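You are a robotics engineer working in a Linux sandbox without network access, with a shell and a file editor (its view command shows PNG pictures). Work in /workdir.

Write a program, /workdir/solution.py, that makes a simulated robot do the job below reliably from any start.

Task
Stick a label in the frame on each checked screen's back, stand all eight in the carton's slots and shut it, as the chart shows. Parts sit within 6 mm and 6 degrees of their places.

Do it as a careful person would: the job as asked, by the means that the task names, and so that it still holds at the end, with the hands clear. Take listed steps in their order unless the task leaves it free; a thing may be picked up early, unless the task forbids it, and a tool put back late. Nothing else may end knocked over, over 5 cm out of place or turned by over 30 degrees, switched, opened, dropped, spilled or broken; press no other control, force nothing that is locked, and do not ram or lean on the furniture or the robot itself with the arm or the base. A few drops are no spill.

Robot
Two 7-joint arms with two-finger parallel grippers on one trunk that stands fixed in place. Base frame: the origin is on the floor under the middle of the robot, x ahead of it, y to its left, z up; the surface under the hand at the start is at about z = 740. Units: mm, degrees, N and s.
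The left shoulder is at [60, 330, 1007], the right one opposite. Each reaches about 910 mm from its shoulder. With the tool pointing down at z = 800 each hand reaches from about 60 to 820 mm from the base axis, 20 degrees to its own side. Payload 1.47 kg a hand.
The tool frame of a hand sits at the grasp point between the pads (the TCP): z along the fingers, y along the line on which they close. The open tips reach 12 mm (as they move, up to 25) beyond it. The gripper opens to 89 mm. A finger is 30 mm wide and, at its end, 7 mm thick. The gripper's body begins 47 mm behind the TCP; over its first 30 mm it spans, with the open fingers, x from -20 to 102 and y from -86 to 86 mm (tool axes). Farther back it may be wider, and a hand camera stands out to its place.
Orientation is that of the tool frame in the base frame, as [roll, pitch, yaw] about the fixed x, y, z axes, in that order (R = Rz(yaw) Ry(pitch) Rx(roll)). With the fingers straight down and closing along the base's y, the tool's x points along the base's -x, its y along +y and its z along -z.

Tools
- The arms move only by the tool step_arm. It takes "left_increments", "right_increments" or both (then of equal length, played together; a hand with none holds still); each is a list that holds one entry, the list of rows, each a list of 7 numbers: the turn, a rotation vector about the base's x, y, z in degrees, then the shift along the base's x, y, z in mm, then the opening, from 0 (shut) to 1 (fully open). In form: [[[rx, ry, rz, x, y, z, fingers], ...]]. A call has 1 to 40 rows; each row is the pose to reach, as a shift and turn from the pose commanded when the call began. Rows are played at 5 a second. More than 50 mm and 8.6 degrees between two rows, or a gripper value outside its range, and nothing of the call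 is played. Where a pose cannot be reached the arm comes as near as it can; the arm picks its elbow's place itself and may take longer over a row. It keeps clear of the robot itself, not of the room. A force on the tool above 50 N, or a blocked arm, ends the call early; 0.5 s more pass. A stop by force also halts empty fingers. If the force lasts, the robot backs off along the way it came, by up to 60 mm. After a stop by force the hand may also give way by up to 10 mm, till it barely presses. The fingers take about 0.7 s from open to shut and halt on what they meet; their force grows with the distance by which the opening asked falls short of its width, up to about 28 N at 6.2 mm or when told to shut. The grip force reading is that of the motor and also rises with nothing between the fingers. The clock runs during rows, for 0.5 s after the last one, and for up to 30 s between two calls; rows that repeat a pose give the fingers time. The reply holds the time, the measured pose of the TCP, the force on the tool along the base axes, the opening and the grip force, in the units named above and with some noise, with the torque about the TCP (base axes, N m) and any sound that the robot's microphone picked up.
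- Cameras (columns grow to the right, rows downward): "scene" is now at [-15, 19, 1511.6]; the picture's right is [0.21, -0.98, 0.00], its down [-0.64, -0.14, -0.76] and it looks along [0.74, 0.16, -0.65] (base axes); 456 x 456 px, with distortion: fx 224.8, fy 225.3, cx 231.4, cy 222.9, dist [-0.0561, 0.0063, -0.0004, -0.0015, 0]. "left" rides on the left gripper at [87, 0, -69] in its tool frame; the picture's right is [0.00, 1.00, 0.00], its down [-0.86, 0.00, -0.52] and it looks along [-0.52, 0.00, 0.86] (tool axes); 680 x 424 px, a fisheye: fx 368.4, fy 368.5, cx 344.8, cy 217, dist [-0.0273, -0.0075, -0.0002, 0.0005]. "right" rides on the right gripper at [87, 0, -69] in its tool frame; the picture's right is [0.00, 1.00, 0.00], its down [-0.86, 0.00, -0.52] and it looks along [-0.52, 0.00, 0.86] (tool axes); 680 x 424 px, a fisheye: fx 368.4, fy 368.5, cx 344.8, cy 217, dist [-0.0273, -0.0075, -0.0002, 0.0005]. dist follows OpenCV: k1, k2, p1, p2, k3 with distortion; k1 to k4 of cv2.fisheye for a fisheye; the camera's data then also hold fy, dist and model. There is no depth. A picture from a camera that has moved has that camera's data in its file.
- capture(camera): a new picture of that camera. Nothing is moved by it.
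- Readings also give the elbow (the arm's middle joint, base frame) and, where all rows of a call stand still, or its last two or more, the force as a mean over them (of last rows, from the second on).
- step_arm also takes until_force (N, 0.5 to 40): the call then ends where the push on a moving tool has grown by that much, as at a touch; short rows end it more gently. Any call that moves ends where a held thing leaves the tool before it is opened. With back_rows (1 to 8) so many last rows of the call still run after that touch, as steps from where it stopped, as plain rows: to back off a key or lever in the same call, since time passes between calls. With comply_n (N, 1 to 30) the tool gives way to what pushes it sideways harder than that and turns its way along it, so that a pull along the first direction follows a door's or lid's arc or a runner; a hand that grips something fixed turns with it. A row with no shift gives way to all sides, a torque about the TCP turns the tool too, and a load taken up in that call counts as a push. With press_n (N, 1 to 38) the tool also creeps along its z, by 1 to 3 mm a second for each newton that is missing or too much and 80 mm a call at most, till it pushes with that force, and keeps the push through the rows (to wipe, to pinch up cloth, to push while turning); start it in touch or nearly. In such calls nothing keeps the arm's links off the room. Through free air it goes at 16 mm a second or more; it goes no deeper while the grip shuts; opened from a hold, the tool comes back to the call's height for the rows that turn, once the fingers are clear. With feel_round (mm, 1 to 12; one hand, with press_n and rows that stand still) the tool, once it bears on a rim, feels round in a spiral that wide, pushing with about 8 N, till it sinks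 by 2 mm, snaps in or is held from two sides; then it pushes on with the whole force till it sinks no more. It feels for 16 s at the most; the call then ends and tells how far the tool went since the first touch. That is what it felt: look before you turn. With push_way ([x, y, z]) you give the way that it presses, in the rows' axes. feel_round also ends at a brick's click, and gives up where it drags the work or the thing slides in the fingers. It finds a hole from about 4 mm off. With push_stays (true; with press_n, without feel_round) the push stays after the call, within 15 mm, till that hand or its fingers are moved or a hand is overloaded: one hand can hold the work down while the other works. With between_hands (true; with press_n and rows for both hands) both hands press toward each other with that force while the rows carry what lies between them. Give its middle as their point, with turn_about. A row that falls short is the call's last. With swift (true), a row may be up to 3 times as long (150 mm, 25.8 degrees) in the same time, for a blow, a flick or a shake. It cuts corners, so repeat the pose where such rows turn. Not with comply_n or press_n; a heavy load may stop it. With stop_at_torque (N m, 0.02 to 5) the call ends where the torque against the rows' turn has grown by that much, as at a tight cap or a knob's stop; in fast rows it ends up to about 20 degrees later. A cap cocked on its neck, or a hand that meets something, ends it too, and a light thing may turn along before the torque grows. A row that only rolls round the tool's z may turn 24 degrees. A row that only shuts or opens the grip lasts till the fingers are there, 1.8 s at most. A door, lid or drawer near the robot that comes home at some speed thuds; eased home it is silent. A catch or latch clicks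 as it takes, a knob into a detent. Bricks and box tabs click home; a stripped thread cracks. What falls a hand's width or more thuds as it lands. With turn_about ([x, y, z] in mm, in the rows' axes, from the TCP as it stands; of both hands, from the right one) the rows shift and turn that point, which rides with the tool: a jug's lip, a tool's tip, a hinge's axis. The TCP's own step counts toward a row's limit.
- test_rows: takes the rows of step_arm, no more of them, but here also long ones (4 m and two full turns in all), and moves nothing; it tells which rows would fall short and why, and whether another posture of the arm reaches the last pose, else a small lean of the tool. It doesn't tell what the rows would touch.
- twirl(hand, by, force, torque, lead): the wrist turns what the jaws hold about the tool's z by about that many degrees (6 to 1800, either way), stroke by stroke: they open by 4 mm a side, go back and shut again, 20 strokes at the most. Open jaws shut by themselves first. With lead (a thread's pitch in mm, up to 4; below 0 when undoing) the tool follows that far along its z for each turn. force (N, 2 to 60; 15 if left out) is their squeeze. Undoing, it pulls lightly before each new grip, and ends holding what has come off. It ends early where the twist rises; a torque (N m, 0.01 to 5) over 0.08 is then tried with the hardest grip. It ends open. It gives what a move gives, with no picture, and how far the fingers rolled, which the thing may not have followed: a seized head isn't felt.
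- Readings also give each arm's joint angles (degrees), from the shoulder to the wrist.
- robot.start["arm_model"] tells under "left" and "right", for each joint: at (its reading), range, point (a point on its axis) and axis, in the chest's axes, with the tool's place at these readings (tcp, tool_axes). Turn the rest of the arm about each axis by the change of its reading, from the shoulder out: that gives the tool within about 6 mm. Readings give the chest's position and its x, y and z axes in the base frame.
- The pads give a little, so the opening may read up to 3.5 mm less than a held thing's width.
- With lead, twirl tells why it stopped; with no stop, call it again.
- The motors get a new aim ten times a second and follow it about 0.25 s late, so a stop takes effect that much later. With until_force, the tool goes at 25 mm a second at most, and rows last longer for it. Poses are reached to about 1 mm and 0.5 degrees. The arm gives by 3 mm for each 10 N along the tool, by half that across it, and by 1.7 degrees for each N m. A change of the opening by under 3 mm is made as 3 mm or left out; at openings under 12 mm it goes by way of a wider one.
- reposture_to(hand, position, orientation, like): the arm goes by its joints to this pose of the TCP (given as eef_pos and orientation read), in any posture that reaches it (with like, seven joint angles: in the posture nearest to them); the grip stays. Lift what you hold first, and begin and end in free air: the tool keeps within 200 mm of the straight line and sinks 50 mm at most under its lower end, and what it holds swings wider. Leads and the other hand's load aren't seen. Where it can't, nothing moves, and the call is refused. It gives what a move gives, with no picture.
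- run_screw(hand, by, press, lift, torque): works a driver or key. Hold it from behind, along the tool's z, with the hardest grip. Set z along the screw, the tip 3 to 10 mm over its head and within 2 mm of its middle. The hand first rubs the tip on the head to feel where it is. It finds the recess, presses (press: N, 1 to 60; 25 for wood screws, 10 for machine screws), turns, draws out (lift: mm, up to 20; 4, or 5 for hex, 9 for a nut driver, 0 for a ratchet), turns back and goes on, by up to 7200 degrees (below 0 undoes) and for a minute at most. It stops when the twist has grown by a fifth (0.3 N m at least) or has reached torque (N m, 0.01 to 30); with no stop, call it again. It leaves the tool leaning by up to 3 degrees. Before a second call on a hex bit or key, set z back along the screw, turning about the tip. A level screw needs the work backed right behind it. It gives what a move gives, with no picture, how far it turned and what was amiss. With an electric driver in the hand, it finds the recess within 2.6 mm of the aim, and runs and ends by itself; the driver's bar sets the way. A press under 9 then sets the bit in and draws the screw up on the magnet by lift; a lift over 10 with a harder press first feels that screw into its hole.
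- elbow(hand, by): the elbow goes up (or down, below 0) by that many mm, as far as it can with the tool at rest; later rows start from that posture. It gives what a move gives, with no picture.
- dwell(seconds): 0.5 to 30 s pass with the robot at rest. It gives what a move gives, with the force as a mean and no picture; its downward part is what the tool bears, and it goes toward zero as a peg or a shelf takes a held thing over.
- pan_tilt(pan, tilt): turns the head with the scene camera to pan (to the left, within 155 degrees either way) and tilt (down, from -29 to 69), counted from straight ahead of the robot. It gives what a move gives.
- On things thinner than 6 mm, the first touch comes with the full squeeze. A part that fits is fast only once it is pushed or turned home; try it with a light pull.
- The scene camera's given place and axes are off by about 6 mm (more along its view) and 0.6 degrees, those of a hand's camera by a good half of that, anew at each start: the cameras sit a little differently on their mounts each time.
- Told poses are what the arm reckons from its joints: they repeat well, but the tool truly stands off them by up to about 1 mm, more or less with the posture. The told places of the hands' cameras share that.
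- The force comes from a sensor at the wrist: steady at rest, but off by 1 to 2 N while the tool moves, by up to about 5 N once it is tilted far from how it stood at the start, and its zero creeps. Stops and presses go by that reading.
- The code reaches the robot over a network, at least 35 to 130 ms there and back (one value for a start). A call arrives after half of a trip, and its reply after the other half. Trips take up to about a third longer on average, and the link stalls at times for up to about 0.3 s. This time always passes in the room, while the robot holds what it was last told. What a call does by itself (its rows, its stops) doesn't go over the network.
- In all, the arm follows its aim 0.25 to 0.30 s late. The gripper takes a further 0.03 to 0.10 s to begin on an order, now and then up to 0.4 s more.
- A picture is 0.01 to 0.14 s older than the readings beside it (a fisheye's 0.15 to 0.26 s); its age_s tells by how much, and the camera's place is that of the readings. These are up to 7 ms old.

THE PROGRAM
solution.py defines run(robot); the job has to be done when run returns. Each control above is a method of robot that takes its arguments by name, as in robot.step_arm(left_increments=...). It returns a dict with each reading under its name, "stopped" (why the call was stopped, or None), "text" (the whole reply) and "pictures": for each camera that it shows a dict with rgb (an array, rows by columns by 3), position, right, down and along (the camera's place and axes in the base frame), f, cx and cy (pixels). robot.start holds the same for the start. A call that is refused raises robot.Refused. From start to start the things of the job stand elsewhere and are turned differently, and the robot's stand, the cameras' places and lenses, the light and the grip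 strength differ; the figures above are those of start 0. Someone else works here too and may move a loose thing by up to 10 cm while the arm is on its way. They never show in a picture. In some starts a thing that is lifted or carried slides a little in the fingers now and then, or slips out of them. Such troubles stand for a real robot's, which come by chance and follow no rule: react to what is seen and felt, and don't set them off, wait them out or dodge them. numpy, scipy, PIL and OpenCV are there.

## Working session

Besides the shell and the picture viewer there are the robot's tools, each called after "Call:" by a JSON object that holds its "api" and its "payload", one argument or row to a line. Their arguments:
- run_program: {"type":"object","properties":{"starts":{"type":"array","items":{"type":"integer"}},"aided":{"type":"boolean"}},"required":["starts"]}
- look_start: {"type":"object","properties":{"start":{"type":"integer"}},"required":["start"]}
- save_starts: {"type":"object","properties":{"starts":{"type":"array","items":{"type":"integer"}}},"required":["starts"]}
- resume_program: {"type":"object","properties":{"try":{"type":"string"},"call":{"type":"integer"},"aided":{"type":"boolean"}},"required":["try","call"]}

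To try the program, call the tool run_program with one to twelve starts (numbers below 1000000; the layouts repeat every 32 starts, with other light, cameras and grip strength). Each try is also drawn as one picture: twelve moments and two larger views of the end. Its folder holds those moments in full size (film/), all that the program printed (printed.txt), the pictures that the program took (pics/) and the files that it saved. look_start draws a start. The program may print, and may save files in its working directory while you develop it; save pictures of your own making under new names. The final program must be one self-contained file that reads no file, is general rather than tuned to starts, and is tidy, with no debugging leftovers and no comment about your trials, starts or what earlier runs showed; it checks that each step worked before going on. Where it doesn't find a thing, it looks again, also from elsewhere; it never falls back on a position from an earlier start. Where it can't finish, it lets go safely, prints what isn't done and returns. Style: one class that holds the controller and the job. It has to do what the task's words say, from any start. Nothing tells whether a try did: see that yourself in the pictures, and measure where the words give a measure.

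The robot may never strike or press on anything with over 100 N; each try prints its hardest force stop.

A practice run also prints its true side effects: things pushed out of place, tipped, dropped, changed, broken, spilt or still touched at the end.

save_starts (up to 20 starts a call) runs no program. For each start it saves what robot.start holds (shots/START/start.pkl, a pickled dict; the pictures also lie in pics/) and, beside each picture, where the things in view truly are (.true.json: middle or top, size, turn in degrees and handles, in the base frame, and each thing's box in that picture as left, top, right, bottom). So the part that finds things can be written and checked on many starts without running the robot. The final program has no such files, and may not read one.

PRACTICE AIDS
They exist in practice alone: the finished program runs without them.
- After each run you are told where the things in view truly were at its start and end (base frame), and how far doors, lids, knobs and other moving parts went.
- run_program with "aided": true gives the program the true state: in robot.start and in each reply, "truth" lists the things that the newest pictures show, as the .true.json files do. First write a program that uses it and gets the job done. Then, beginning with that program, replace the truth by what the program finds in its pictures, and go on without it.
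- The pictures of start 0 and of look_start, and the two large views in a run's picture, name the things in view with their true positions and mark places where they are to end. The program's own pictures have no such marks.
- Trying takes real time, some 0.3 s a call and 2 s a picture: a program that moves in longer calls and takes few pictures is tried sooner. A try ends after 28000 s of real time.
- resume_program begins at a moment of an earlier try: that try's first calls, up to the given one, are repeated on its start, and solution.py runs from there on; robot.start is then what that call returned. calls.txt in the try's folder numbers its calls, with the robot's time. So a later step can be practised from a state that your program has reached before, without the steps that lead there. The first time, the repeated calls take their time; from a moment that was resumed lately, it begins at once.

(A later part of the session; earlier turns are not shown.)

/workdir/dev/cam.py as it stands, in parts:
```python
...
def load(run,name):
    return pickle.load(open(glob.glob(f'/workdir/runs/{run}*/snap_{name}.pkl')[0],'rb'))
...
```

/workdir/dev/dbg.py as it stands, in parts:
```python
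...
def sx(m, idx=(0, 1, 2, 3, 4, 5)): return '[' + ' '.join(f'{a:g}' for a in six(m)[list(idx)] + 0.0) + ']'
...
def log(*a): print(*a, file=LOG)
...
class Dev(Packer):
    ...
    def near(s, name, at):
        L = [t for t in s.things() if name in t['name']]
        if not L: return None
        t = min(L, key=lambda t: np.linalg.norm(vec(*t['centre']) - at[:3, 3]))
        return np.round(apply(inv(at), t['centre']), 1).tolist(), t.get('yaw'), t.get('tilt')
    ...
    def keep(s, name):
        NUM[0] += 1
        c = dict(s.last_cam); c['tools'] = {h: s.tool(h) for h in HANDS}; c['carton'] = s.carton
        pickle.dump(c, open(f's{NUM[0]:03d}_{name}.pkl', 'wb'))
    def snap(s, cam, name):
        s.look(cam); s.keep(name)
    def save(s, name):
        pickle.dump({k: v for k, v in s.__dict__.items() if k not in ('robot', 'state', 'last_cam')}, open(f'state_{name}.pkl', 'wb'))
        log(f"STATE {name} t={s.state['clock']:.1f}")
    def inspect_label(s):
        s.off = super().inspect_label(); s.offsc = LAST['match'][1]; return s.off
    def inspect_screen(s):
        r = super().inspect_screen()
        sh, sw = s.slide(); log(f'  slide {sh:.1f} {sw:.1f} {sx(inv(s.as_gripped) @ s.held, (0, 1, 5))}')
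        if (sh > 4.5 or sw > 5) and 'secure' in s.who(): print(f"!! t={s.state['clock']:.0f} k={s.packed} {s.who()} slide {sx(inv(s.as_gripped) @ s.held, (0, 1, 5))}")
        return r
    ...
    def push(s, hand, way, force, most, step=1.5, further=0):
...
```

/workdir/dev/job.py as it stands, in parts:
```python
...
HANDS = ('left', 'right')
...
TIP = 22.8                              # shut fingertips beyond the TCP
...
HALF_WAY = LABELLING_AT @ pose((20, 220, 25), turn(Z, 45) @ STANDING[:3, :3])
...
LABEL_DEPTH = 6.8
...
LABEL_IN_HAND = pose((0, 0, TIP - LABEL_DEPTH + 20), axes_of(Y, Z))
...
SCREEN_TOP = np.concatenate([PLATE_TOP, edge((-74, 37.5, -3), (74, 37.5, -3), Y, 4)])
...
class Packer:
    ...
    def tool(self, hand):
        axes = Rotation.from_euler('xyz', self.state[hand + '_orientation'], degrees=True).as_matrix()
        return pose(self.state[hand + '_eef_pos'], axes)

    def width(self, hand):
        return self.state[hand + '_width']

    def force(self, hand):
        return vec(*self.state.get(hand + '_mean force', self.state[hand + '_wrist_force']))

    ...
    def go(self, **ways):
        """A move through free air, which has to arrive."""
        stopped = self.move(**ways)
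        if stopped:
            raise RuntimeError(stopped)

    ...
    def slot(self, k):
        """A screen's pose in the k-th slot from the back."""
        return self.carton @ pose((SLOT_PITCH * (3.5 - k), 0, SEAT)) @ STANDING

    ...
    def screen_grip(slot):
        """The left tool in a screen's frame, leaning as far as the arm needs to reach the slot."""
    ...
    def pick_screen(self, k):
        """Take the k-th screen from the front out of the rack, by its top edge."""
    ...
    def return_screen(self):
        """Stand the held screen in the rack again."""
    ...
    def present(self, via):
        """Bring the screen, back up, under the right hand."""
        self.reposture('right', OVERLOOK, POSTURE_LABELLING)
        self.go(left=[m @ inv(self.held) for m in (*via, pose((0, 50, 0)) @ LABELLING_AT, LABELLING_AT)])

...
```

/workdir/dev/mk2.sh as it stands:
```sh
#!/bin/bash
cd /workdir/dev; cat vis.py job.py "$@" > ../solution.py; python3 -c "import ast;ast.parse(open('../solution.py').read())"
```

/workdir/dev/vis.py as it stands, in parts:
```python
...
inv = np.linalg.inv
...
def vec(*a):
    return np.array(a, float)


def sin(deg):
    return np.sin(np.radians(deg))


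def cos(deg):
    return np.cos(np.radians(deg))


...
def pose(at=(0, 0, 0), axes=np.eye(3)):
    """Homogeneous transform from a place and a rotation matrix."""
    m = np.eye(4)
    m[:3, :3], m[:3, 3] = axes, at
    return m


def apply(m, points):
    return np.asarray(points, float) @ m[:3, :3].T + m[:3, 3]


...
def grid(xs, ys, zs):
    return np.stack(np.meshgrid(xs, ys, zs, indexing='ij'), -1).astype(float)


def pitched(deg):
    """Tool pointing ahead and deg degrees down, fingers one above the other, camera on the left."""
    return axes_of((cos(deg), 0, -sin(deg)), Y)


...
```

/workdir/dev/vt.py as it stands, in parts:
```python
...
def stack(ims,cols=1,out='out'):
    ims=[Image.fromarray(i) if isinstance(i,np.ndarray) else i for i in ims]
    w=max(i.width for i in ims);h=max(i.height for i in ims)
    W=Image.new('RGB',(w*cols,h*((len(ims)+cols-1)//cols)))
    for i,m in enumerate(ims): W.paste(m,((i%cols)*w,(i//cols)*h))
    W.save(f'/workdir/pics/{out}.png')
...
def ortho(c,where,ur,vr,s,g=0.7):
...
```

```bash
cd /workdir/dev; cat x15.py; echo ----; cat x14.py; echo ----; cat x13.py; echo; cd ../runs/076_start36; sed -n 412,430p calls.txt | cut -c1-150; grep -n "STATE cycle6" log.txt; awk '/STATE cycle6/{f=1} f{print; n++} n>34{exit}' log.txt | cut -c1-190; ls ../../pics | head -80
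```

```text
class Exp(Dev):
    def st(s, tag):
        s.look('right'); c, yaw, t = s.near('label', s.place)
        tip = apply(inv(s.place) @ s.tool('right'), (0, 0, 23.2))
        usual = s.tool('right') @ LABEL_IN_HAND
        print(f"{tag}: tip {np.round(tip, 1)} w{s.width('right')} F{np.round(s.force('right'), 1)} label {c} t{t} y{yaw} inhand {s.near('label', usual)[0]}")
    def work(self):
        self.opening = {'left': 0, 'right': 0}
        self.place = pose((430.9, -67.0, 930.4)) @ FRAME
        for i in range(5):
            self.go(right=[pose((0, 0, -1.5)) @ self.aim['right']], rest=3); self.st('down')
        self.raise_hand('right', 8, mm=2); self.st('up')
        self.go(right=[24], rest=1); self.st('open')
def run(robot):
    Exp(robot).work()
----
class Exp(Dev):
    def do_job(self):
        self.find_mat()
        self.dispenser = self.survey('right', DISPENSER_NEAR, LABEL_ROW, BLUE)
        self.go(right=[24])
        a = LABELLING_AT @ pose((-10, 8, 105), pitched(45)); b = pose((454.5, -59.4, 1013.4), pitched(90))
        def st():
            self.look('right'); hand = self.tool('right') @ LABEL_IN_HAND
            c, yaw, t = self.near('label', hand)
            return f'w{self.width("right")} t{t} {c} y{yaw + 90:.0f};'
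        for k in range(4):
            self.pick_label(k)
            out = [st()]
            self.go(right=[7], rest=2)
            if k % 2: self.go(right=[2.5], rest=2)
            out.append(st())
            self.reposture('right', a, POSTURE_LABELLING)
            self.move(right=[b], rest=2); out.append(st())
            for i in range(2):
                for j in range(4):
                    self.move(right=[b, b, b, a], rest=2)
                out.append(st())
            self.go(right=[0], rest=1)
            print(k, *out)
            self.return_label()
    def lift_hands(self): pass
    def report(self): pass
def run(robot):
    Exp(robot).work()
----
class Exp(Dev):
    def work(self):
        self.opening['left'] = 0; self.opening['right'] = 14
        screen = pose((429.3, -67.6, 929.3)); frame = screen @ FRAME
        home = self.aim['right']
        def st():
            self.look('right')
            c, yaw, t = self.near('label', frame); s, ys, _ = self.near('checked screen', frame)
            print(f'label {c} yaw {yaw + 90:.0f} t{t} screen {s} {ys} F {self.force("right")} tau {self.state["right_torque"]}')
            return frame @ pose((c[0], c[1], 0), turn(Z, yaw + 90))
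        label = st()
        for force in (2.5, 5):
            self.go(right=[(label @ pose((0, 0, TIP + 5), pitched(90)), 14)], mm=10, rest=3)
            print(self.push('right', -Z, force, 14))
            step = frame @ inv(label)
            d = inv(label) @ frame
            half = label @ pose(d[:3, 3] / 2, turn(Z, yaw_of(d) / 2)) @ inv(label)
            self.go(right=[half @ self.aim['right']], mm=1, deg=2, rest=2)
            st()
            self.raise_hand('right', 8, mm=0.8)
            self.go(right=[home], rest=1)
            label = st()
def run(robot):
    Exp(robot).work()

412 647.5 s step_arm
413 649.0 s reposture_to
414 650.8 s step_arm
415 650.8 s capture
416 652.4 s step_arm
417 654.0 s step_arm
418 655.4 s step_arm
419 657.4 s step_arm
420 659.6 s reposture_to
421 664.3 s step_arm
422 666.5 s step_arm
423 666.6 s capture
424 668.8 s step_arm
425 670.7 s step_arm
426 670.7 s capture
427 672.6 s step_arm
428 674.0 s step_arm
429 675.2 s step_arm
430 677.4 s step_arm
456:STATE cycle6 t=636.8
STATE cycle6 t=636.8
t=638.1 pick_label/pick_label repost right err [0.1 -0.3 -0.4 0.1 -0.4 0.1] [81, -76, -64, 161, -104, 69, -15]
t=639.5 pick_label/pick_label right [452.7, -260.6, 875.5] err [0 0 0 -0.3 0.3 0] F [ 0.26  0.25 -0.2 ] w 23.5 q [80, -75, -79, 166, -122, 64, -9]
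  fit 58 LABEL [489.4 -259 815.5 0 0 -0.1] share 1.00
t=641.5 pick_label/pick_label right [453.7, -260.2, 833.9] err [-0.5 0.3 0.1 -0.3 0.4 -0.1] F [-0.2  0.1  0.3] w 23.5 q [83, -74, -90, 165, -133, 63, -4]
t=644.1 pick_label/pick_label right [466.7, -259.4, 855.0] err [0.3 -0.1 0 0.2 0.1 0.3] F [-0.2  0.3  0.1] w 23.5 q [84, -74, -85, 163, -126, 64, -6]
t=645.5 pick_label/pick_label right [466.7, -259.3, 855.0] err [0.4 -0.1 0 0.2 -0.2 0] F [-0.02  0.15 -0.01] w 0.5 q [85, -74, -84, 163, -126, 65, -6]
t=647.5 pick_label/pick_label right [466.3, -259.9, 945.8] err [-0.2 0.1 -0.3 0.2 -0.2 0] F [-0.1  0.2  0.1] w 0.5 q [82, -76, -64, 160, -104, 68, -15]
t=649.0 pick_screen repost left err [-0.3 -0.4 0 0.1 0.3 0] [12, -10, 2, 122, 1, 68, -77]
t=650.8 pick_screen left [521.5, 219.2, 882.8] err [0 0.2 0.2 -0.2 -0.2 0.1] F [ 0.72 -0.11 -0.11] w 16.1 q [12, 7, 2, 123, 0, 50, -76]
  fit 59 SCREEN_TOP [583.4 229.5 783 69.2 -69.2 -69.5] share 0.66
t=652.4 pick_screen left [585.3, 188.9, 854.9] err [0.5 -0.3 0.3 0 -0.1 0.2] F [ 0.2  0.  -0.1] w 16.1 q [13, 21, 3, 108, -2, 51, -74]
t=654.0 pick_screen left [584.3, 189.1, 830.3] err [0.3 0.7 -0.1 0 -0.1 -0.4] F [0.5 0.1 0.2] w 16.1 q [13, 24, 3, 110, -2, 47, -74]
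t=655.4 pick_screen left [584.6, 190.3, 830.3] err [-0.9 0.4 -0.1 0.1 -0.1 -0.2] F [1.07 0.07 0.07] w 2.9 q [12, 23, 3, 110, -2, 47, -74]
t=657.4 pick_screen left [584.7, 189.3, 931.1] err [0.1 0.3 -0.9 0 -0.1 -0.4] F [ 0.5  0.2 -0.8] w 2.9 q [12, 16, 3, 103, -1, 62, -74]
t=659.6 present repost right err [-0.7 0.3 0.7 0.3 -0.1 0] [116, -45, -51, 139, -81, 77, 6]
t=664.3 present left [468.2, -21.1, 928.3] err [-0.9 -0.2 0.5 0.2 -0.2 -0.3] F [ 0.2  0.7 -0.2] w 2.9 q [10, 22, 6, 130, 102, 81, -62]
t=666.5 stick_label/stick_label/inspect_label/inspect_label left [491.1, -23.0, 985.1] err [0.2 0.3 0.1 -0.1 -0.1 -0.4] F [ 0.41  0.61 -0.31] w 2.9 q [11, 17, 5, 126, 101, 80, -98]
  match 60 [-0.7 -0.5 0 0 0 -0.5] score 0.94
t=668.8 stick_label/stick_label/inspect_label/inspect_label left [468.1, -20.2, 928.4] err [-1 -0.1 -0.4 -0.2 -0.2 -0.4] F [0.2 0.7 0. ] w 2.9 q [12, 22, 4, 130, 103, 82, -62]
t=670.7 stick_label/stick_label/secure_screen/inspect_screen/inspect_screen right [419.6, -59.5, 1035.8] err [0.5 0.3 -0.8 -0.2 -0.1 0] F [-0.08  0.23  0.1 ] w 0.5 q [116, -45, -50, 140, -81
  fit 61 SCREEN [430.9 -64.7 931.1 0.1 0.5 -0.2] share 0.88
  slide 2.0 0.0 [2 0.1 0]
t=672.6 stick_label/stick_label/lay_label/lay_label right [407.8, -58.0, 982.1] err [0.6 -0.5 -0.8 -0.3 0.3 0] F [0.1 0.2 0.1] w 0.5 q [116, -43, -55, 146, -85, 72, 14]
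t=674.0 stick_label/stick_label/lay_label/lay_label right [409.0, -58.6, 970.4] err [0 0.4 0.1 0.2 -0.1 -0.3] F [0.  0.1 0.1] w 0.5 q [117, -43, -57, 146, -86, 71, 15]
t=675.2 stick_label/stick_label/lay_label/lay_label right [409.0, -58.6, 970.5] err [0 0.5 0 0.2 -0.1 -0.3] F [-0.17  0.2   0.18] w 24.0 q [117, -43, -57, 146, -86, 71, 15]
t=677.4 stick_label/stick_label/lay_label/lay_label right [418.7, -58.3, 964.0] err [0.3 0.1 0.1 0.2 0.2 -0.2] F [0.1 0.3 0.2] w 24.0 q [127, -48, -69, 128, -60, 75, -8]
t=679.1 stick_label/stick_label/lay_label/lay_label right [422.8, -58.4, 961.1] err [0.3 -0.2 0.3 0 -0.2 -0.1] F [ 0.54  0.27 -0.01] w 24.0 q [135, -51, -77, 117, -49, 83, -16]
t=680.5 stick_label/stick_label/lay_label/lay_label/push/push right [422.7, -58.2, 960.3] err [0.5 0 0.1 0 -0.2 -0.1] F [0.45 0.23 0.18] w 24.0 q [135, -51, -77, 117, -49, 82, -16]
t=681.9 stick_label/stick_label/lay_label/lay_label/push/push right [422.8, -58.4, 959.2] err [0.3 0.3 0.2 0 -0.2 -0.1] F [0.5  0.18 0.6 ] w 24.0 q [135, -51, -77, 117, -49, 82, -16]
t=683.2 stick_label/stick_label/lay_label/lay_label/push/push right [422.8, -58.4, 958.7] err [0.3 0.5 -0.2 0 -0.2 -0.1] F [0.49 0.13 1.05] w 24.0 q [135, -51, -77, 117, -50, 82, -16]
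t=684.6 stick_label/stick_label/lay_label/lay_label/push/push right [421.8, -58.1, 958.5] err [0.6 -0.3 -0.7 -0.1 -0.2 -0.1] F [0.99 0.06 1.95] w 24.0 q [135, -51, -77, 118, -50, 82, -16]
t=686.0 stick_label/stick_label/lay_label/lay_label/push/push right [421.7, -58.0, 958.5] err [0.7 -0.2 -1.2 -0.1 -0.2 -0.1] F [0.71 0.17 2.13] w 24.0 q [135, -51, -77, 118, -50, 82, -16]
t=687.4 stick_label/stick_label/lay_label/lay_label/push/push right [421.6, -58.6, 958.1] err [0.1 -0.2 -1.3 -0.1 -0.1 -0.2] F [0.46 0.84 2.57] w 24.0 q [135, -51, -77, 118, -50, 82, -16]
t=688.7 stick_label/stick_label/lay_label/lay_label/push/push right [421.8, -58.6, 957.5] err [0.1 0.1 -1.2 -0.1 -0.1 -0.1] F [0.25 0.21 3.76] w 24.0 q [135, -51, -77, 118, -50, 82, -16]
a.png
b.png
blk50.png
blk55.png
blk60.png
blk65.png
c.png
m1.png
out.png
```

```bash
cd /workdir/dev; cat > x17.py <<'E'
R0 = '/workdir/runs/076_start36/'
class Exp(Dev):
    def st(s, tag):
        s.snap('right', tag); c, yaw, t = s.near('label', s.place)
        print(f"{tag}: w{s.width('right')} F{np.round(s.force('right'), 1)} label {c} t{t} y{yaw + 90}")
    def work(self):
        global GRIP_ALONG, GRIP_DEPTH
        self.__dict__.update(pickle.load(open(R0 + 'state_cycle6.pkl', 'rb')))
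        self.aim = {h: self.tool(h) for h in HANDS}; self.opening = {'left': 0, 'right': 0}
        self.label_print = pickle.load(open(R0 + 'f060_match.pkl', 'rb'))['shades']
        self.label_home = self.aim['right']
        self.held = self.as_gripped = inv(self.screen_grip(self.slot(6)))
        self.screen_home = pose((0, 0, -100)) @ self.tool('left') @ self.held
        self.return_screen()
        GRIP_ALONG, GRIP_DEPTH = 37, 40
        self.pick_screen(6)
        self.present([HALF_WAY])
        offset = self.inspect_label()
        self.inspect_screen(); self.keep('screen')
        print('offset', sx(offset), 'held', sx(inv(self.held)))
        finger = apply(inv(self.held), (-15, 0, TIP))
        place = self.place = self.tool('left') @ self.held @ pose((finger[0] - 20, 8.2, 0))
        depth = LABEL_DEPTH - offset[0, 3]
        askew = LABEL_IN_HAND @ pose((offset[0, 3], 0, 0)) @ inv(offset) @ inv(LABEL_IN_HAND)
        def at(pitch, gap, slope, z=0, x=0):
            axes = pitched(pitch)
            near_end = vec(x + 20 - 40 * cos(slope), 0, 40 * sin(slope) + z)
            return place @ pose(near_end + (depth - TIP - 0.4) * axes[:, 2] + gap / 2 * axes[:, 1], axes) @ askew, gap
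        self.go(right=[at(45, 0, 45, z=12, x=-8)], mm=20, rest=1)
        self.go(right=[at(45, 0, 45, z=0.3, x=-3)], mm=4, rest=3, exact=True)
        self.st('near')
        print(self.push('right', X, 1.0, 6, 0.5)); self.st('touch')
        self.label_home = None
        self.go(right=[24], rest=1); self.st('open')
        self.go(right=[24], rest=3); self.st('later')
def run(robot):
    Exp(robot).work()
E
./mk2.sh dbg.py x17.py
```

```text
(no output)
```

Call:
{"api": "resume_program", "payload": {
  "try": "076_start36",
  "call": 419,
  "aided": true
}}

```text
start 36: the program ran to its end; ended at 708 s after 37 calls; force stops 0; side effects: lcd label is still touched; lcd is still touched; picture: runs/097_start36/film.png
truly, at the start (base frame, mm): checked screen middle [405.0, 230.0, 783.0], turned 0.0 degrees; stock label middle [487.0, -228.0, 815.0], turned -90.0 degrees; checked screen middle [435.0, 230.0, 783.0], turned 0.0 degrees; stock label middle [487.0, -260.0, 815.0], turned -90.0 degrees; checked screen middle [465.0, 230.0, 783.0], turned 0.0 degrees; stock label middle [487.0, -292.0, 815.0], turned -90.0 degrees; checked screen middle [495.0, 230.0, 783.0], turned 0.0 degrees; stock label middle [487.0, -324.0, 815.0], turned -90.0 degrees; checked screen middle [525.0, 230.0, 783.0], turned 0.0 degrees; stock label middle [487.0, -356.0, 815.0], turned -90.0 degrees; checked screen middle [555.0, 230.0, 783.0], turned 0.0 degrees; stock label middle [487.0, -388.0, 815.0], turned -90.0 degrees; checked screen middle [585.0, 230.0, 783.0], turned 0.0 degrees; stock label middle [487.0, -420.0, 815.0], turned -90.0 degrees; checked screen middle [615.0, 230.0, 783.0], turned 0.0 degrees; stock label middle [487.0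, -452.0, 815.0], turned -90.0 degrees
truly, at the end (base frame, mm): checked screen middle [611.0, -49.0, 781.0], turned -180.0 degrees; stock label middle [487.0, -228.0, 815.0], turned -90.0 degrees; checked screen middle [596.0, -48.0, 781.0], turned -180.0 degrees; stock label middle [434.0, -60.0, 940.0], turned -90.0 degrees; checked screen middle [581.0, -48.0, 781.0], turned -178.0 degrees; stock label middle [534.0, -47.0, 790.0], turned 90.0 degrees; checked screen middle [566.0, -48.0, 781.0], turned -180.0 degrees; stock label middle [550.0, -49.0, 789.0], turned 148.0 degrees; checked screen middle [551.0, -49.0, 781.0], turned -180.0 degrees; stock label middle [565.0, -48.0, 789.0], turned -170.0 degrees; checked screen middle [535.0, -47.0, 781.0], turned -178.0 degrees; stock label middle [579.0, -48.0, 788.0], turned -91.0 degrees; checked screen middle [429.0, -67.0, 928.0], turned -90.0 degrees; stock label middle [595.0, -50.0, 788.0], turned 175.0 degrees; stock label middle [610.0, -51.0, 790.0], turned 178.0 degrees; slotted screen carton left dust flap middle [555.0, 55.0, 837.0], turned to 142.2 degrees (shut 0.0, open 150.0)
truly, parts that move: slotted screen carton left dust flap turns from 0 (shut) to 150 (open) degrees: 142.2 at the start, 142.2 to 142.2 on the way, 142.2 at the end; slotted screen carton right dust flap turns from 0 (shut) to 150 (open) degrees: 142.1 at the start, 142.1 to 142.1 on the way, 142.1 at the end; slotted screen carton lid turns from 0 (shut) to 175 (open) degrees: 130.5 at the start, 130.5 to 130.5 on the way, 130.5 at the end; slotted screen carton tuck flap turns from 4 (shut) to 90 (open) degrees: 18.2 at the start, 18.2 to 18.2 on the way, 18.2 at the end
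offset [-0.8 -0.4 0 0 0 -0.5] held [35.4 20.2 -1.5 90 -0.4 -0.4]
near: w0.5 F[-0.   0.1  0.2] label [3.9, 0.9, 14.0] t45 y0.0
1.21
touch: w0.5 F[-1.2  0.3  0.3] label [6.9, -0.0, 14.0] t46 y-1.0
open: w24.0 F[-0.3  0.2  0.1] label [1.9, -0.1, 10.0] t30 y0.0
later: w24.0 F[0.  0.2 0.1] label [1.9, -0.1, 10.0] t31 y0.0
```

```bash
cd /workdir/dev; sed -e "s/print(self.push('right', X, 1.0, 6, 0.5)); self.st('touch')/print(self.push('right', X, 1.0, 6, 0.5)); self.go(right=[pose(-14 * X) @ self.aim['right']], mm=4); self.st('back')/" x17.py > x18.py; ./mk2.sh dbg.py x18.py
```

```text
(no output)
```

Call:
{"api": "resume_program", "payload": {
  "try": "076_start36",
  "call": 419,
  "aided": true
}}

```text
start 36: the program ran to its end; ended at 708 s after 37 calls; force stops 0; side effects: lcd label is still touched; lcd is still touched; picture: runs/098_start36/film.png
truly, at the start (base frame, mm): checked screen middle [405.0, 230.0, 783.0], turned 0.0 degrees; stock label middle [487.0, -228.0, 815.0], turned -90.0 degrees; checked screen middle [435.0, 230.0, 783.0], turned 0.0 degrees; stock label middle [487.0, -260.0, 815.0], turned -90.0 degrees; checked screen middle [465.0, 230.0, 783.0], turned 0.0 degrees; stock label middle [487.0, -292.0, 815.0], turned -90.0 degrees; checked screen middle [495.0, 230.0, 783.0], turned 0.0 degrees; stock label middle [487.0, -324.0, 815.0], turned -90.0 degrees; checked screen middle [525.0, 230.0, 783.0], turned 0.0 degrees; stock label middle [487.0, -356.0, 815.0], turned -90.0 degrees; checked screen middle [555.0, 230.0, 783.0], turned 0.0 degrees; stock label middle [487.0, -388.0, 815.0], turned -90.0 degrees; checked screen middle [585.0, 230.0, 783.0], turned 0.0 degrees; stock label middle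 [487.0, -420.0, 815.0], turned -90.0 degrees; checked screen middle [615.0, 230.0, 783.0], turned 0.0 degrees; stock label middle [487.0, -452.0, 815.0], turned -90.0 degrees
truly, at the end (base frame, mm): checked screen middle [611.0, -49.0, 781.0], turned -180.0 degrees; stock label middle [487.0, -228.0, 815.0], turned -90.0 degrees; checked screen middle [596.0, -48.0, 781.0], turned -180.0 degrees; stock label middle [420.0, -59.0, 940.0], turned -88.0 degrees; checked screen middle [581.0, -48.0, 781.0], turned -178.0 degrees; stock label middle [534.0, -47.0, 790.0], turned 90.0 degrees; checked screen middle [566.0, -48.0, 781.0], turned -180.0 degrees; stock label middle [550.0, -49.0, 789.0], turned 148.0 degrees; checked screen middle [551.0, -49.0, 781.0], turned -180.0 degrees; stock label middle [565.0, -48.0, 789.0], turned -170.0 degrees; checked screen middle [535.0, -47.0, 781.0], turned -178.0 degrees; stock label middle [579.0, -48.0, 788.0], turned -91.0 degrees; checked screen middle [429.0, -67.0, 928.0], turned -90.0 degrees; stock label middle [595.0, -50.0, 788.0], turned 175.0 degrees; stock label middle [610.0, -51.0, 790.0], turned 178.0 degrees; slotted screen carton left dust flap middle [555.0, 55.0, 837.0], turned to 142.2 degrees (shut 0.0, open 150.0)
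truly, parts that move: slotted screen carton left dust flap turns from 0 (shut) to 150 (open) degrees: 142.2 at the start, 142.2 to 142.2 on the way, 142.2 at the end; slotted screen carton right dust flap turns from 0 (shut) to 150 (open) degrees: 142.1 at the start, 142.1 to 142.1 on the way, 142.1 at the end; slotted screen carton lid turns from 0 (shut) to 175 (open) degrees: 130.5 at the start, 130.5 to 130.5 on the way, 130.5 at the end; slotted screen carton tuck flap turns from 4 (shut) to 90 (open) degrees: 18.2 at the start, 18.2 to 18.2 on the way, 18.2 at the end
offset [-0.8 -0.4 0 0 0 -0.5] held [35.5 20 -1.5 90 -0.4 -0.4]
near: w0.5 F[-0.   0.1  0.2] label [3.0, 1.4, 13.9] t45 y0.0
0.89
back: w0.5 F[ 0.1  0.2 -0.1] label [-7.0, 0.4, 13.9] t45 y0.0
open: w24.0 F[0.2 0.2 0.1] label [-12.0, 1.3, 9.8] t30 y1.0
later: w24.0 F[0.2 0.2 0.1] label [-12.0, 0.3, 9.8] t30 y2.0
```

```bash
cd /workdir/dev; for f in x17.py x18.py; do sed -i "s/^        self.return_screen()/        self.reposture('right', OVERLOOK, POSTURE_LABELLING); self.return_screen()/" $f; done; ./mk2.sh dbg.py x18.py
```

```text
(no output)
```

Call:
{"api": "resume_program", "payload": {
  "try": "076_start36",
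  "call": 419,
  "aided": true
}}

```text
start 36: the program ran to its end; ended at 710 s after 39 calls; force stops 0; side effects: lcd is still touched; lcd label is still touched; picture: runs/099_start36/film.png
truly, at the start (base frame, mm): checked screen middle [405.0, 230.0, 783.0], turned 0.0 degrees; stock label middle [487.0, -228.0, 815.0], turned -90.0 degrees; checked screen middle [435.0, 230.0, 783.0], turned 0.0 degrees; stock label middle [487.0, -260.0, 815.0], turned -90.0 degrees; checked screen middle [465.0, 230.0, 783.0], turned 0.0 degrees; stock label middle [487.0, -292.0, 815.0], turned -90.0 degrees; checked screen middle [495.0, 230.0, 783.0], turned 0.0 degrees; stock label middle [487.0, -324.0, 815.0], turned -90.0 degrees; checked screen middle [525.0, 230.0, 783.0], turned 0.0 degrees; stock label middle [487.0, -356.0, 815.0], turned -90.0 degrees; checked screen middle [555.0, 230.0, 783.0], turned 0.0 degrees; stock label middle [487.0, -388.0, 815.0], turned -90.0 degrees; checked screen middle [585.0, 230.0, 783.0], turned 0.0 degrees; stock label middle [487.0, -420.0, 815.0], turned -90.0 degrees; checked screen middle [615.0, 230.0, 783.0], turned 0.0 degrees; stock label middle [487.0, -452.0, 815.0], turned -90.0 degrees
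truly, at the end (base frame, mm): checked screen middle [611.0, -49.0, 781.0], turned -180.0 degrees; stock label middle [487.0, -228.0, 815.0], turned -90.0 degrees; checked screen middle [596.0, -48.0, 781.0], turned -180.0 degrees; stock label middle [433.0, -44.0, 934.0], turned -49.0 degrees; checked screen middle [581.0, -48.0, 781.0], turned -178.0 degrees; stock label middle [534.0, -47.0, 790.0], turned 90.0 degrees; checked screen middle [566.0, -48.0, 781.0], turned -180.0 degrees; stock label middle [550.0, -49.0, 789.0], turned 148.0 degrees; checked screen middle [551.0, -49.0, 781.0], turned -180.0 degrees; stock label middle [565.0, -48.0, 789.0], turned -170.0 degrees; checked screen middle [535.0, -47.0, 781.0], turned -178.0 degrees; stock label middle [579.0, -48.0, 788.0], turned -91.0 degrees; checked screen middle [430.0, -67.0, 929.0], turned -90.0 degrees; stock label middle [595.0, -50.0, 788.0], turned 175.0 degrees; stock label middle [610.0, -51.0, 790.0], turned 178.0 degrees; slotted screen carton left dust flap middle [555.0, 55.0, 837.0], turned to 142.2 degrees (shut 0.0, open 150.0)
truly, parts that move: slotted screen carton left dust flap turns from 0 (shut) to 150 (open) degrees: 142.2 at the start, 142.2 to 142.2 on the way, 142.2 at the end; slotted screen carton right dust flap turns from 0 (shut) to 150 (open) degrees: 142.1 at the start, 142.1 to 142.1 on the way, 142.1 at the end; slotted screen carton lid turns from 0 (shut) to 175 (open) degrees: 130.5 at the start, 130.5 to 130.5 on the way, 130.5 at the end; slotted screen carton tuck flap turns from 4 (shut) to 90 (open) degrees: 18.2 at the start, 18.2 to 18.2 on the way, 18.2 at the end
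offset [-0.7 -0.8 0 0 0 0] held [35.3 20.6 -1.5 90 0 0]
near: w0.5 F[-0.   0.2  0.1] label [3.7, 0.8, 15.0] t45 y0.0
1.0999999999999999
back: w0.5 F[0.2 0.1 0. ] label [-6.3, 0.8, 14.0] t45 y0.0
open: w24.0 F[0.2 0.2 0.2] label [0.6, 15.9, 3.1] t20 y41.0
later: w24.0 F[0.2 0.2 0.2] label [0.6, 15.9, 3.1] t20 y41.0
```

```bash
cd /workdir/dev; ./mk2.sh dbg.py x17.py
```

```text
(no output)
```

Call:
{"api": "resume_program", "payload": {
  "try": "076_start36",
  "call": 419,
  "aided": true
}}

```text
start 36: the program ran to its end; ended at 709 s after 38 calls; force stops 0; side effects: lcd label is still touched; lcd is still touched; picture: runs/100_start36/film.png
truly, at the start (base frame, mm): checked screen middle [405.0, 230.0, 783.0], turned 0.0 degrees; stock label middle [487.0, -228.0, 815.0], turned -90.0 degrees; checked screen middle [435.0, 230.0, 783.0], turned 0.0 degrees; stock label middle [487.0, -260.0, 815.0], turned -90.0 degrees; checked screen middle [465.0, 230.0, 783.0], turned 0.0 degrees; stock label middle [487.0, -292.0, 815.0], turned -90.0 degrees; checked screen middle [495.0, 230.0, 783.0], turned 0.0 degrees; stock label middle [487.0, -324.0, 815.0], turned -90.0 degrees; checked screen middle [525.0, 230.0, 783.0], turned 0.0 degrees; stock label middle [487.0, -356.0, 815.0], turned -90.0 degrees; checked screen middle [555.0, 230.0, 783.0], turned 0.0 degrees; stock label middle [487.0, -388.0, 815.0], turned -90.0 degrees; checked screen middle [585.0, 230.0, 783.0], turned 0.0 degrees; stock label middle [487.0, -420.0, 815.0], turned -90.0 degrees; checked screen middle [615.0, 230.0, 783.0], turned 0.0 degrees; stock label middle [487.0, -452.0, 815.0], turned -90.0 degrees
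truly, at the end (base frame, mm): checked screen middle [611.0, -49.0, 781.0], turned -180.0 degrees; stock label middle [487.0, -228.0, 815.0], turned -90.0 degrees; checked screen middle [596.0, -48.0, 781.0], turned -180.0 degrees; stock label middle [436.0, -60.0, 940.0], turned -90.0 degrees; checked screen middle [581.0, -48.0, 781.0], turned -178.0 degrees; stock label middle [534.0, -47.0, 790.0], turned 90.0 degrees; checked screen middle [566.0, -48.0, 781.0], turned -180.0 degrees; stock label middle [550.0, -49.0, 789.0], turned 148.0 degrees; checked screen middle [551.0, -49.0, 781.0], turned -180.0 degrees; stock label middle [565.0, -48.0, 789.0], turned -170.0 degrees; checked screen middle [535.0, -47.0, 781.0], turned -178.0 degrees; stock label middle [579.0, -48.0, 788.0], turned -91.0 degrees; checked screen middle [430.0, -67.0, 929.0], turned -90.0 degrees; stock label middle [595.0, -50.0, 788.0], turned 175.0 degrees; stock label middle [610.0, -51.0, 790.0], turned 178.0 degrees; slotted screen carton left dust flap middle [555.0, 55.0, 837.0], turned to 142.2 degrees (shut 0.0, open 150.0)
truly, parts that move: slotted screen carton left dust flap turns from 0 (shut) to 150 (open) degrees: 142.2 at the start, 142.2 to 142.2 on the way, 142.2 at the end; slotted screen carton right dust flap turns from 0 (shut) to 150 (open) degrees: 142.1 at the start, 142.1 to 142.1 on the way, 142.1 at the end; slotted screen carton lid turns from 0 (shut) to 175 (open) degrees: 130.5 at the start, 130.5 to 130.5 on the way, 130.5 at the end; slotted screen carton tuck flap turns from 4 (shut) to 90 (open) degrees: 18.2 at the start, 18.2 to 18.2 on the way, 18.2 at the end
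offset [-0.8 -0.3 0 0 0 -0.5] held [35 20.2 -1.5 90 0 0]
near: w0.5 F[0.  0.2 0.2] label [2.9, 0.9, 14.5] t45 y1.0
1.01
touch: w0.5 F[-1.   0.1  0.2] label [6.9, -0.1, 14.5] t46 y0.0
open: w24.0 F[-0.3  0.1  0.1] label [2.9, -0.1, 9.5] t30 y1.0
later: w24.0 F[0.  0.1 0.2] label [2.9, -0.1, 9.5] t29 y0.0
```

```bash
cd /workdir/runs/100_start36; ls *.pkl; cut -c1-170 log.txt | grep -E "fit|slide|push|match"; python3 - <<'E'
import pickle,glob,numpy as np
from PIL import Image
ims=[]
for n in ('f*SCREEN_TOP','s*screen','s*touch','s*later'):
    f=sorted(glob.glob(n+'.pkl'))[0]; d=pickle.load(open(f,'rb')); d=d.get('cam',d); ims.append(d['rgb'])
Image.fromarray(np.vstack([np.hstack(ims[:2]),np.hstack(ims[2:])])).save('/workdir/pics/a.png')
E
cd ..; python3 - <<'E'
import re,glob,numpy as np
for f in sorted(glob.glob('0[78][569]_*/log.txt')):
    v=[list(map(float,m.split())) for m in re.findall(r'slide \S+ \S+ \[(.*?)\]',open(f).read())]
    if len(v)>6: v=np.array(v); print(f[:12],len(v),np.median(v,0).round(1),np.percentile(np.abs(v-np.median(v,0)),80,axis=0).round(1))
E
```

```text
f001_SCREEN_TOP.pkl
f002_match.pkl
f003_SCREEN.pkl
s004_screen.pkl
s005_near.pkl
s006_touch.pkl
s007_open.pkl
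s008_later.pkl
  fit 1 SCREEN_TOP [583.4 227.1 783 69.2 -69 -69.4] share 0.64
  match 2 [-0.8 -0.3 0 0 0 -0.5] score 0.94
  fit 3 SCREEN [433.2 -65.5 931.4 0.1 0.6 0] share 0.83
  slide 2.6 0.0 [2.6 0.1 0]
t=697.0 push/push right [411.7, -60.0, 970.8] err [0 0.6 -0.2 0.1 0.5 -0.1] F [-0.04  0.12  0.17] w 0.5 q [112, -39, -54, 146, -85, 65, 14]
t=698.4 push/push right [411.7, -60.0, 970.7] err [0 0.2 -0.4 0.1 0.5 -0.1] F [-0.12  0.15  0.13] w 0.5 q [112, -39, -54, 146, -85, 65, 14]
t=699.7 push/push right [411.7, -60.0, 970.8] err [0 -0.1 -0.9 0.1 0.5 -0.1] F [-0.12  0.13  0.12] w 0.5 q [112, -39, -54, 146, -85, 65, 14]
t=701.1 push/push right [412.7, -60.2, 970.8] err [-0.2 0.2 -0.5 0.1 0.5 -0.1] F [-0.05  0.27  0.18] w 0.5 q [112, -39, -55, 146, -85, 65, 14]
t=702.5 push/push right [412.7, -60.2, 970.7] err [-0.2 -0.2 -0.8 0.1 0.5 -0.1] F [-0.03  0.29  0.16] w 0.5 q [112, -39, -55, 146, -85, 65, 14]
t=703.9 push/push right [413.7, -60.3, 970.8] err [-0.3 0.2 -0.5 0.1 0.5 -0.1] F [0.05 0.19 0.05] w 0.5 q [112, -39, -55, 146, -85, 65, 14]
t=705.2 push/push right [413.7, -60.3, 970.8] err [-0.3 -0.1 -0.9 0.1 0.5 -0.1] F [0.05 0.18 0.07] w 0.5 q [112, -39, -55, 146, -85, 65, 14]
t=706.6 push/push right [414.7, -60.0, 970.5] err [0 0 -0.3 0.2 0.4 -0.1] F [-1.    0.14  0.25] w 0.5 q [112, -38, -55, 146, -85, 64, 14]
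075_start12/ 16 [ 0.  -0.1 -0.1] [0.2 0.2 0.1]
075_start33/ 17 [ 0.1 -0.2 -0.3] [1.5 2.4 2.2]
075_start5/l 16 [-0.2  0.2 -0.1] [0.2 0.4 0.1]
075_start8/l 16 [-2.   0.  -0.4] [0.3 0.2 0.1]
076_start34/ 16 [-2.2  0.1 -0.2] [0.3 0.4 0.1]
076_start35/ 16 [-0.1  0.2 -0.4] [0.4 1.  1.8]
076_start36/ 16 [2.5 0.1 0. ] [0.5 1.3 0.1]
076_start39/ 17 [-1.2  0.  -0.3] [0.7 1.  1.1]
076_start45/ 16 [-0.5 -0.  -0.4] [1.  3.  3.1]
076_start46/ 16 [-1.1  0.   0.1] [0.4 0.2 0.1]
089_start65/ 11 [0.1 0.  0.1] [0.4 0.3 0. ]
089_start67/ 18 [-0.8 -0.  -0.1] [0.7 4.  2.4]
089_start68/ 16 [-2.2  0.  -0.3] [0.4 0.3 0.1]
089_start71/ 16 [ 0.1 -0.2  0. ] [0.8 4.4 3.2]
089_start76/ 16 [1.1 0.  0.1] [0.4 0.2 0.1]
089_start77/ 18 [0.6 0.  0. ] [4.9 2.7 2.8]
```

View /workdir/pics/a.png

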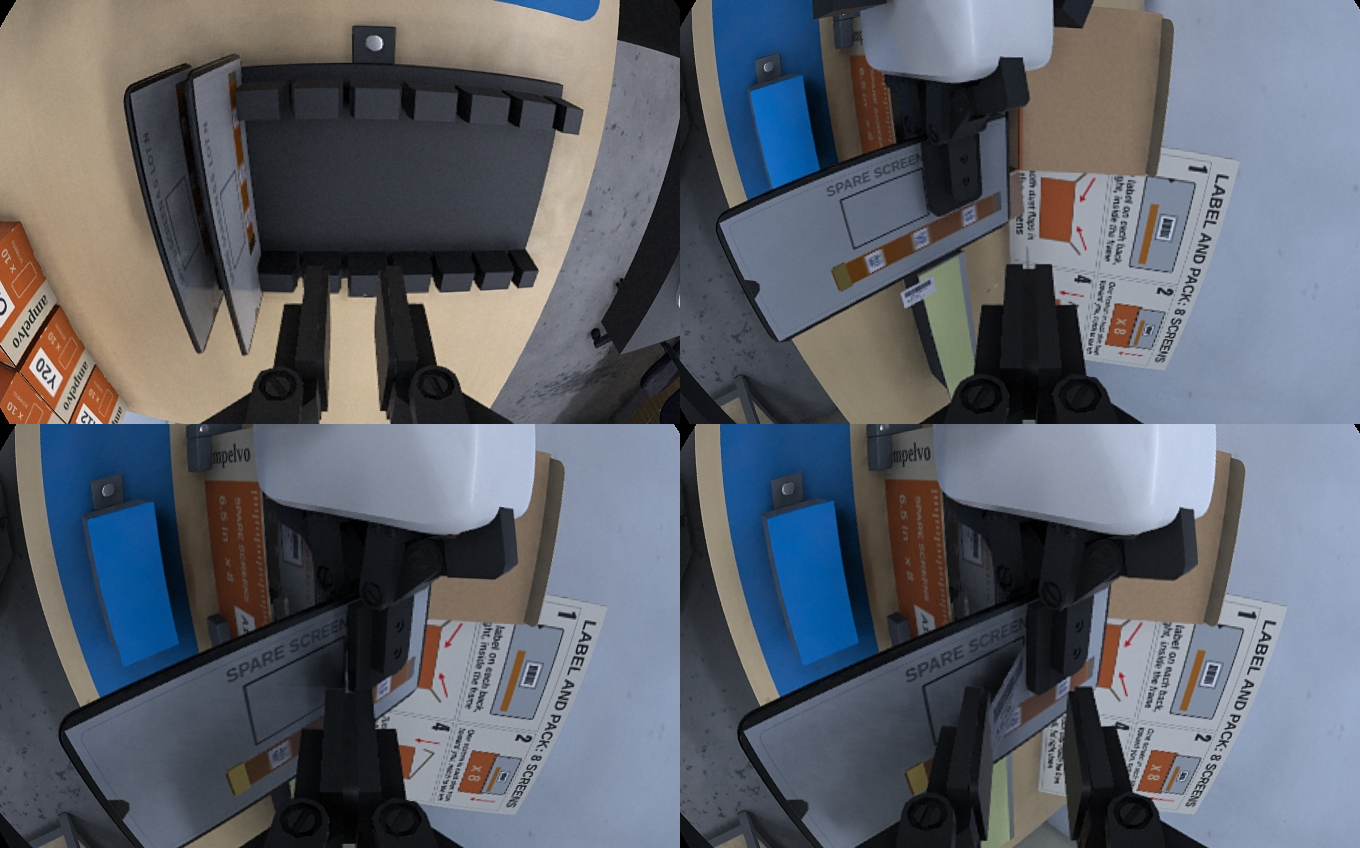

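```bash
cd /workdir/dev; python3 - <<'E'
import pickle,numpy as np,cam as C
d=pickle.load(open('/workdir/runs/100_start36/f001_SCREEN_TOP.pkl','rb')); c=d['cam']; P=c['pose']
p=dict(c); p['position']=P[:3,3]; p['right'],p['down'],p['along']=P[:3,0],P[:3,1],P[:3,2]
ims=[]
for z in (766,771):
    im=C.ortho(p,(510,230,z),(1,0,0),(0,1,0),(-125,100),(-85,-40),6); ims.append(C.grid(im,(-125,100),(-85,-40),6,gamma=.55))
    im=C.ortho(p,(510,230,z),(1,0,0),(0,1,0),(-125,100),(35,80),6); ims.append(C.grid(im,(-125,100),(35,80),6,gamma=.55))
C.stack(ims,'a')
E
cd ../runs; grep -c "return_screen/lower_screen" */log.txt | grep -v ":0"; grep -h "return_screen/lower_screen" 075_start33/log.txt 089_start67/log.txt 100_start36/log.txt| cut -c1-220 | sed 's/stick_label\///g'
```

```text
025_start0/log.txt:5
025_start13/log.txt:6
026_start12/log.txt:5
026_start5/log.txt:5
029_start1/log.txt:5
030_start14/log.txt:6
039_start4/log.txt:5
039_start7/log.txt:5
067_start5/log.txt:5
069_start12/log.txt:6
069_start13/log.txt:6
075_start33/log.txt:5
076_start36/log.txt:5
089_start65/log.txt:5
089_start67/log.txt:10
089_start77/log.txt:5
097_start36/log.txt:5
098_start36/log.txt:5
099_start36/log.txt:5
100_start36/log.txt:5
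t=561.0 secure_screen/return_screen/lower_screen left [505.6, 377.9, 921.8] err [0.4 0.2 0.5 -0.2 -0.2 0] F [1.6 0.2 0.2] w 2.8 q [-6, -1, -1, 126, 2, 55, -98]
t=561.8 secure_screen/return_screen/lower_screen left [505.5, 378.0, 920.1] err [0.3 0.3 0.2 -0.2 -0.2 0] F [1.3 0.3 0.4] w 2.8 q [-6, -1, -1, 126, 2, 55, -98]
t=566.8 secure_screen/return_screen/lower_screen left [506.0, 378.1, 832.9] err [0.2 -0.2 0.4 -0.1 -0.2 0] F [1.5 0.4 0.7] w 2.8 q [-6, 8, -1, 132, 3, 41, -99]
t=568.0 secure_screen/return_screen/lower_screen left [506.0, 378.0, 834.1] err [0.3 -0.2 -0.8 -0.1 -0.2 0] F [1.46 0.45 0.98] w 8.0 q [-6, 8, -1, 132, 3, 41, -99]
t=569.2 secure_screen/return_screen/lower_screen/raise_hand left [506.3, 378.4, 878.5] err [-0.1 -0.5 -0.2 -0.1 -0.2 0] F [1.2 0.2 0.7] w 8.0 q [-6, 3, -1, 129, 2, 48, -98]
t=884.7 secure_screen/return_screen/lower_screen left [664.6, 334.0, 923.1] err [-0.3 0 0.8 0 0.1 0.2] F [ 0.7  0.  -1.5] w 2.6 q [5, 28, -5, 86, -2, 66, -89]
t=885.5 secure_screen/return_screen/lower_screen left [664.8, 334.0, 922.5] err [-0.4 -0.2 -0.6 0.1 0.1 0.2] F [ 0.4  0.3 -1.4] w 2.6 q [5, 28, -5, 86, -2, 65, -89]
t=889.9 secure_screen/return_screen/lower_screen left [664.4, 333.7, 835.7] err [-0.1 0.2 -0.8 0.1 0.1 0.2] F [ 0.5  0.1 -1.3] w 2.6 q [4, 34, -4, 93, -2, 54, -88]
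t=891.1 secure_screen/return_screen/lower_screen left [664.5, 333.4, 835.7] err [0.2 0.1 -0.8 0.1 -0.4 0.2] F [ 0.57  0.23 -0.73] w 7.9 q [5, 34, -5, 92, -2, 54, -88]
t=892.3 secure_screen/return_screen/lower_screen/raise_hand left [664.0, 333.4, 881.0] err [0.2 0.6 -1.1 0.1 -0.4 0.2] F [ 0.   0.  -0.4] w 7.9 q [5, 30, -4, 90, -2, 60, -88]
t=963.5 let_go/return_screen/lower_screen left [665.0, 335.0, 922.8] err [-0.1 0 0.6 0.1 0.1 0.1] F [ 0.6  0.3 -1. ] w 2.6 q [10, 29, -12, 86, 0, 65, -90]
t=964.3 let_go/return_screen/lower_screen left [665.3, 335.0, 922.3] err [-0.3 -0.3 -0.9 0.2 0.1 0.1] F [ 0.4  0.  -1.1] w 2.6 q [10, 29, -12, 86, 0, 65, -90]
t=968.5 let_go/return_screen/lower_screen left [665.0, 334.6, 834.3] err [0.2 0 0.1 0.2 0.1 0] F [ 0.   0.4 -0.9] w 2.6 q [10, 34, -10, 93, 0, 54, -90]
t=969.7 let_go/return_screen/lower_screen left [665.4, 334.4, 835.3] err [0.3 -0.4 -0.9 0.2 0.1 0] F [ 0.41  0.31 -0.64] w 7.9 q [10, 34, -10, 92, 0, 54, -90]
t=970.9 let_go/return_screen/lower_screen/raise_hand left [665.7, 334.8, 879.7] err [0 -0.7 -0.3 0.2 0.2 0] F [ 0.2  0.2 -0.7] w 7.9 q [10, 31, -10, 90, 0, 59, -90]
t=661.3 return_screen/lower_screen left [583.9, 189.7, 920.5] err [-0.5 0.8 0.6 0 0 0] F [ 0.4  0.2 -0.3] w 2.9 q [12, 16, 4, 104, -1, 60, -74]
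t=662.1 return_screen/lower_screen left [585.3, 188.8, 919.3] err [0.4 -0.6 -0.2 0 0 0] F [ 0.5 -0.1 -0.6] w 2.9 q [12, 17, 4, 104, -1, 60, -74]
t=666.2 return_screen/lower_screen left [585.2, 188.5, 831.5] err [0.7 -0.5 0.6 0 0 0.1] F [ 0.9  0.  -0.7] w 2.9 q [12, 24, 4, 109, -2, 47, -73]
t=667.4 return_screen/lower_screen left [585.2, 188.6, 831.6] err [0.6 -0.5 0.5 0 0 0.1] F [ 0.4   0.01 -0.12] w 7.9 q [12, 24, 4, 109, -2, 47, -73]
t=668.6 return_screen/lower_screen/raise_hand left [585.6, 189.0, 877.5] err [0.2 -0.9 -0.4 0.1 0.1 0.1] F [0.3 0.3 0.1] w 7.9 q [11, 20, 4, 107, -2, 54, -74]
```

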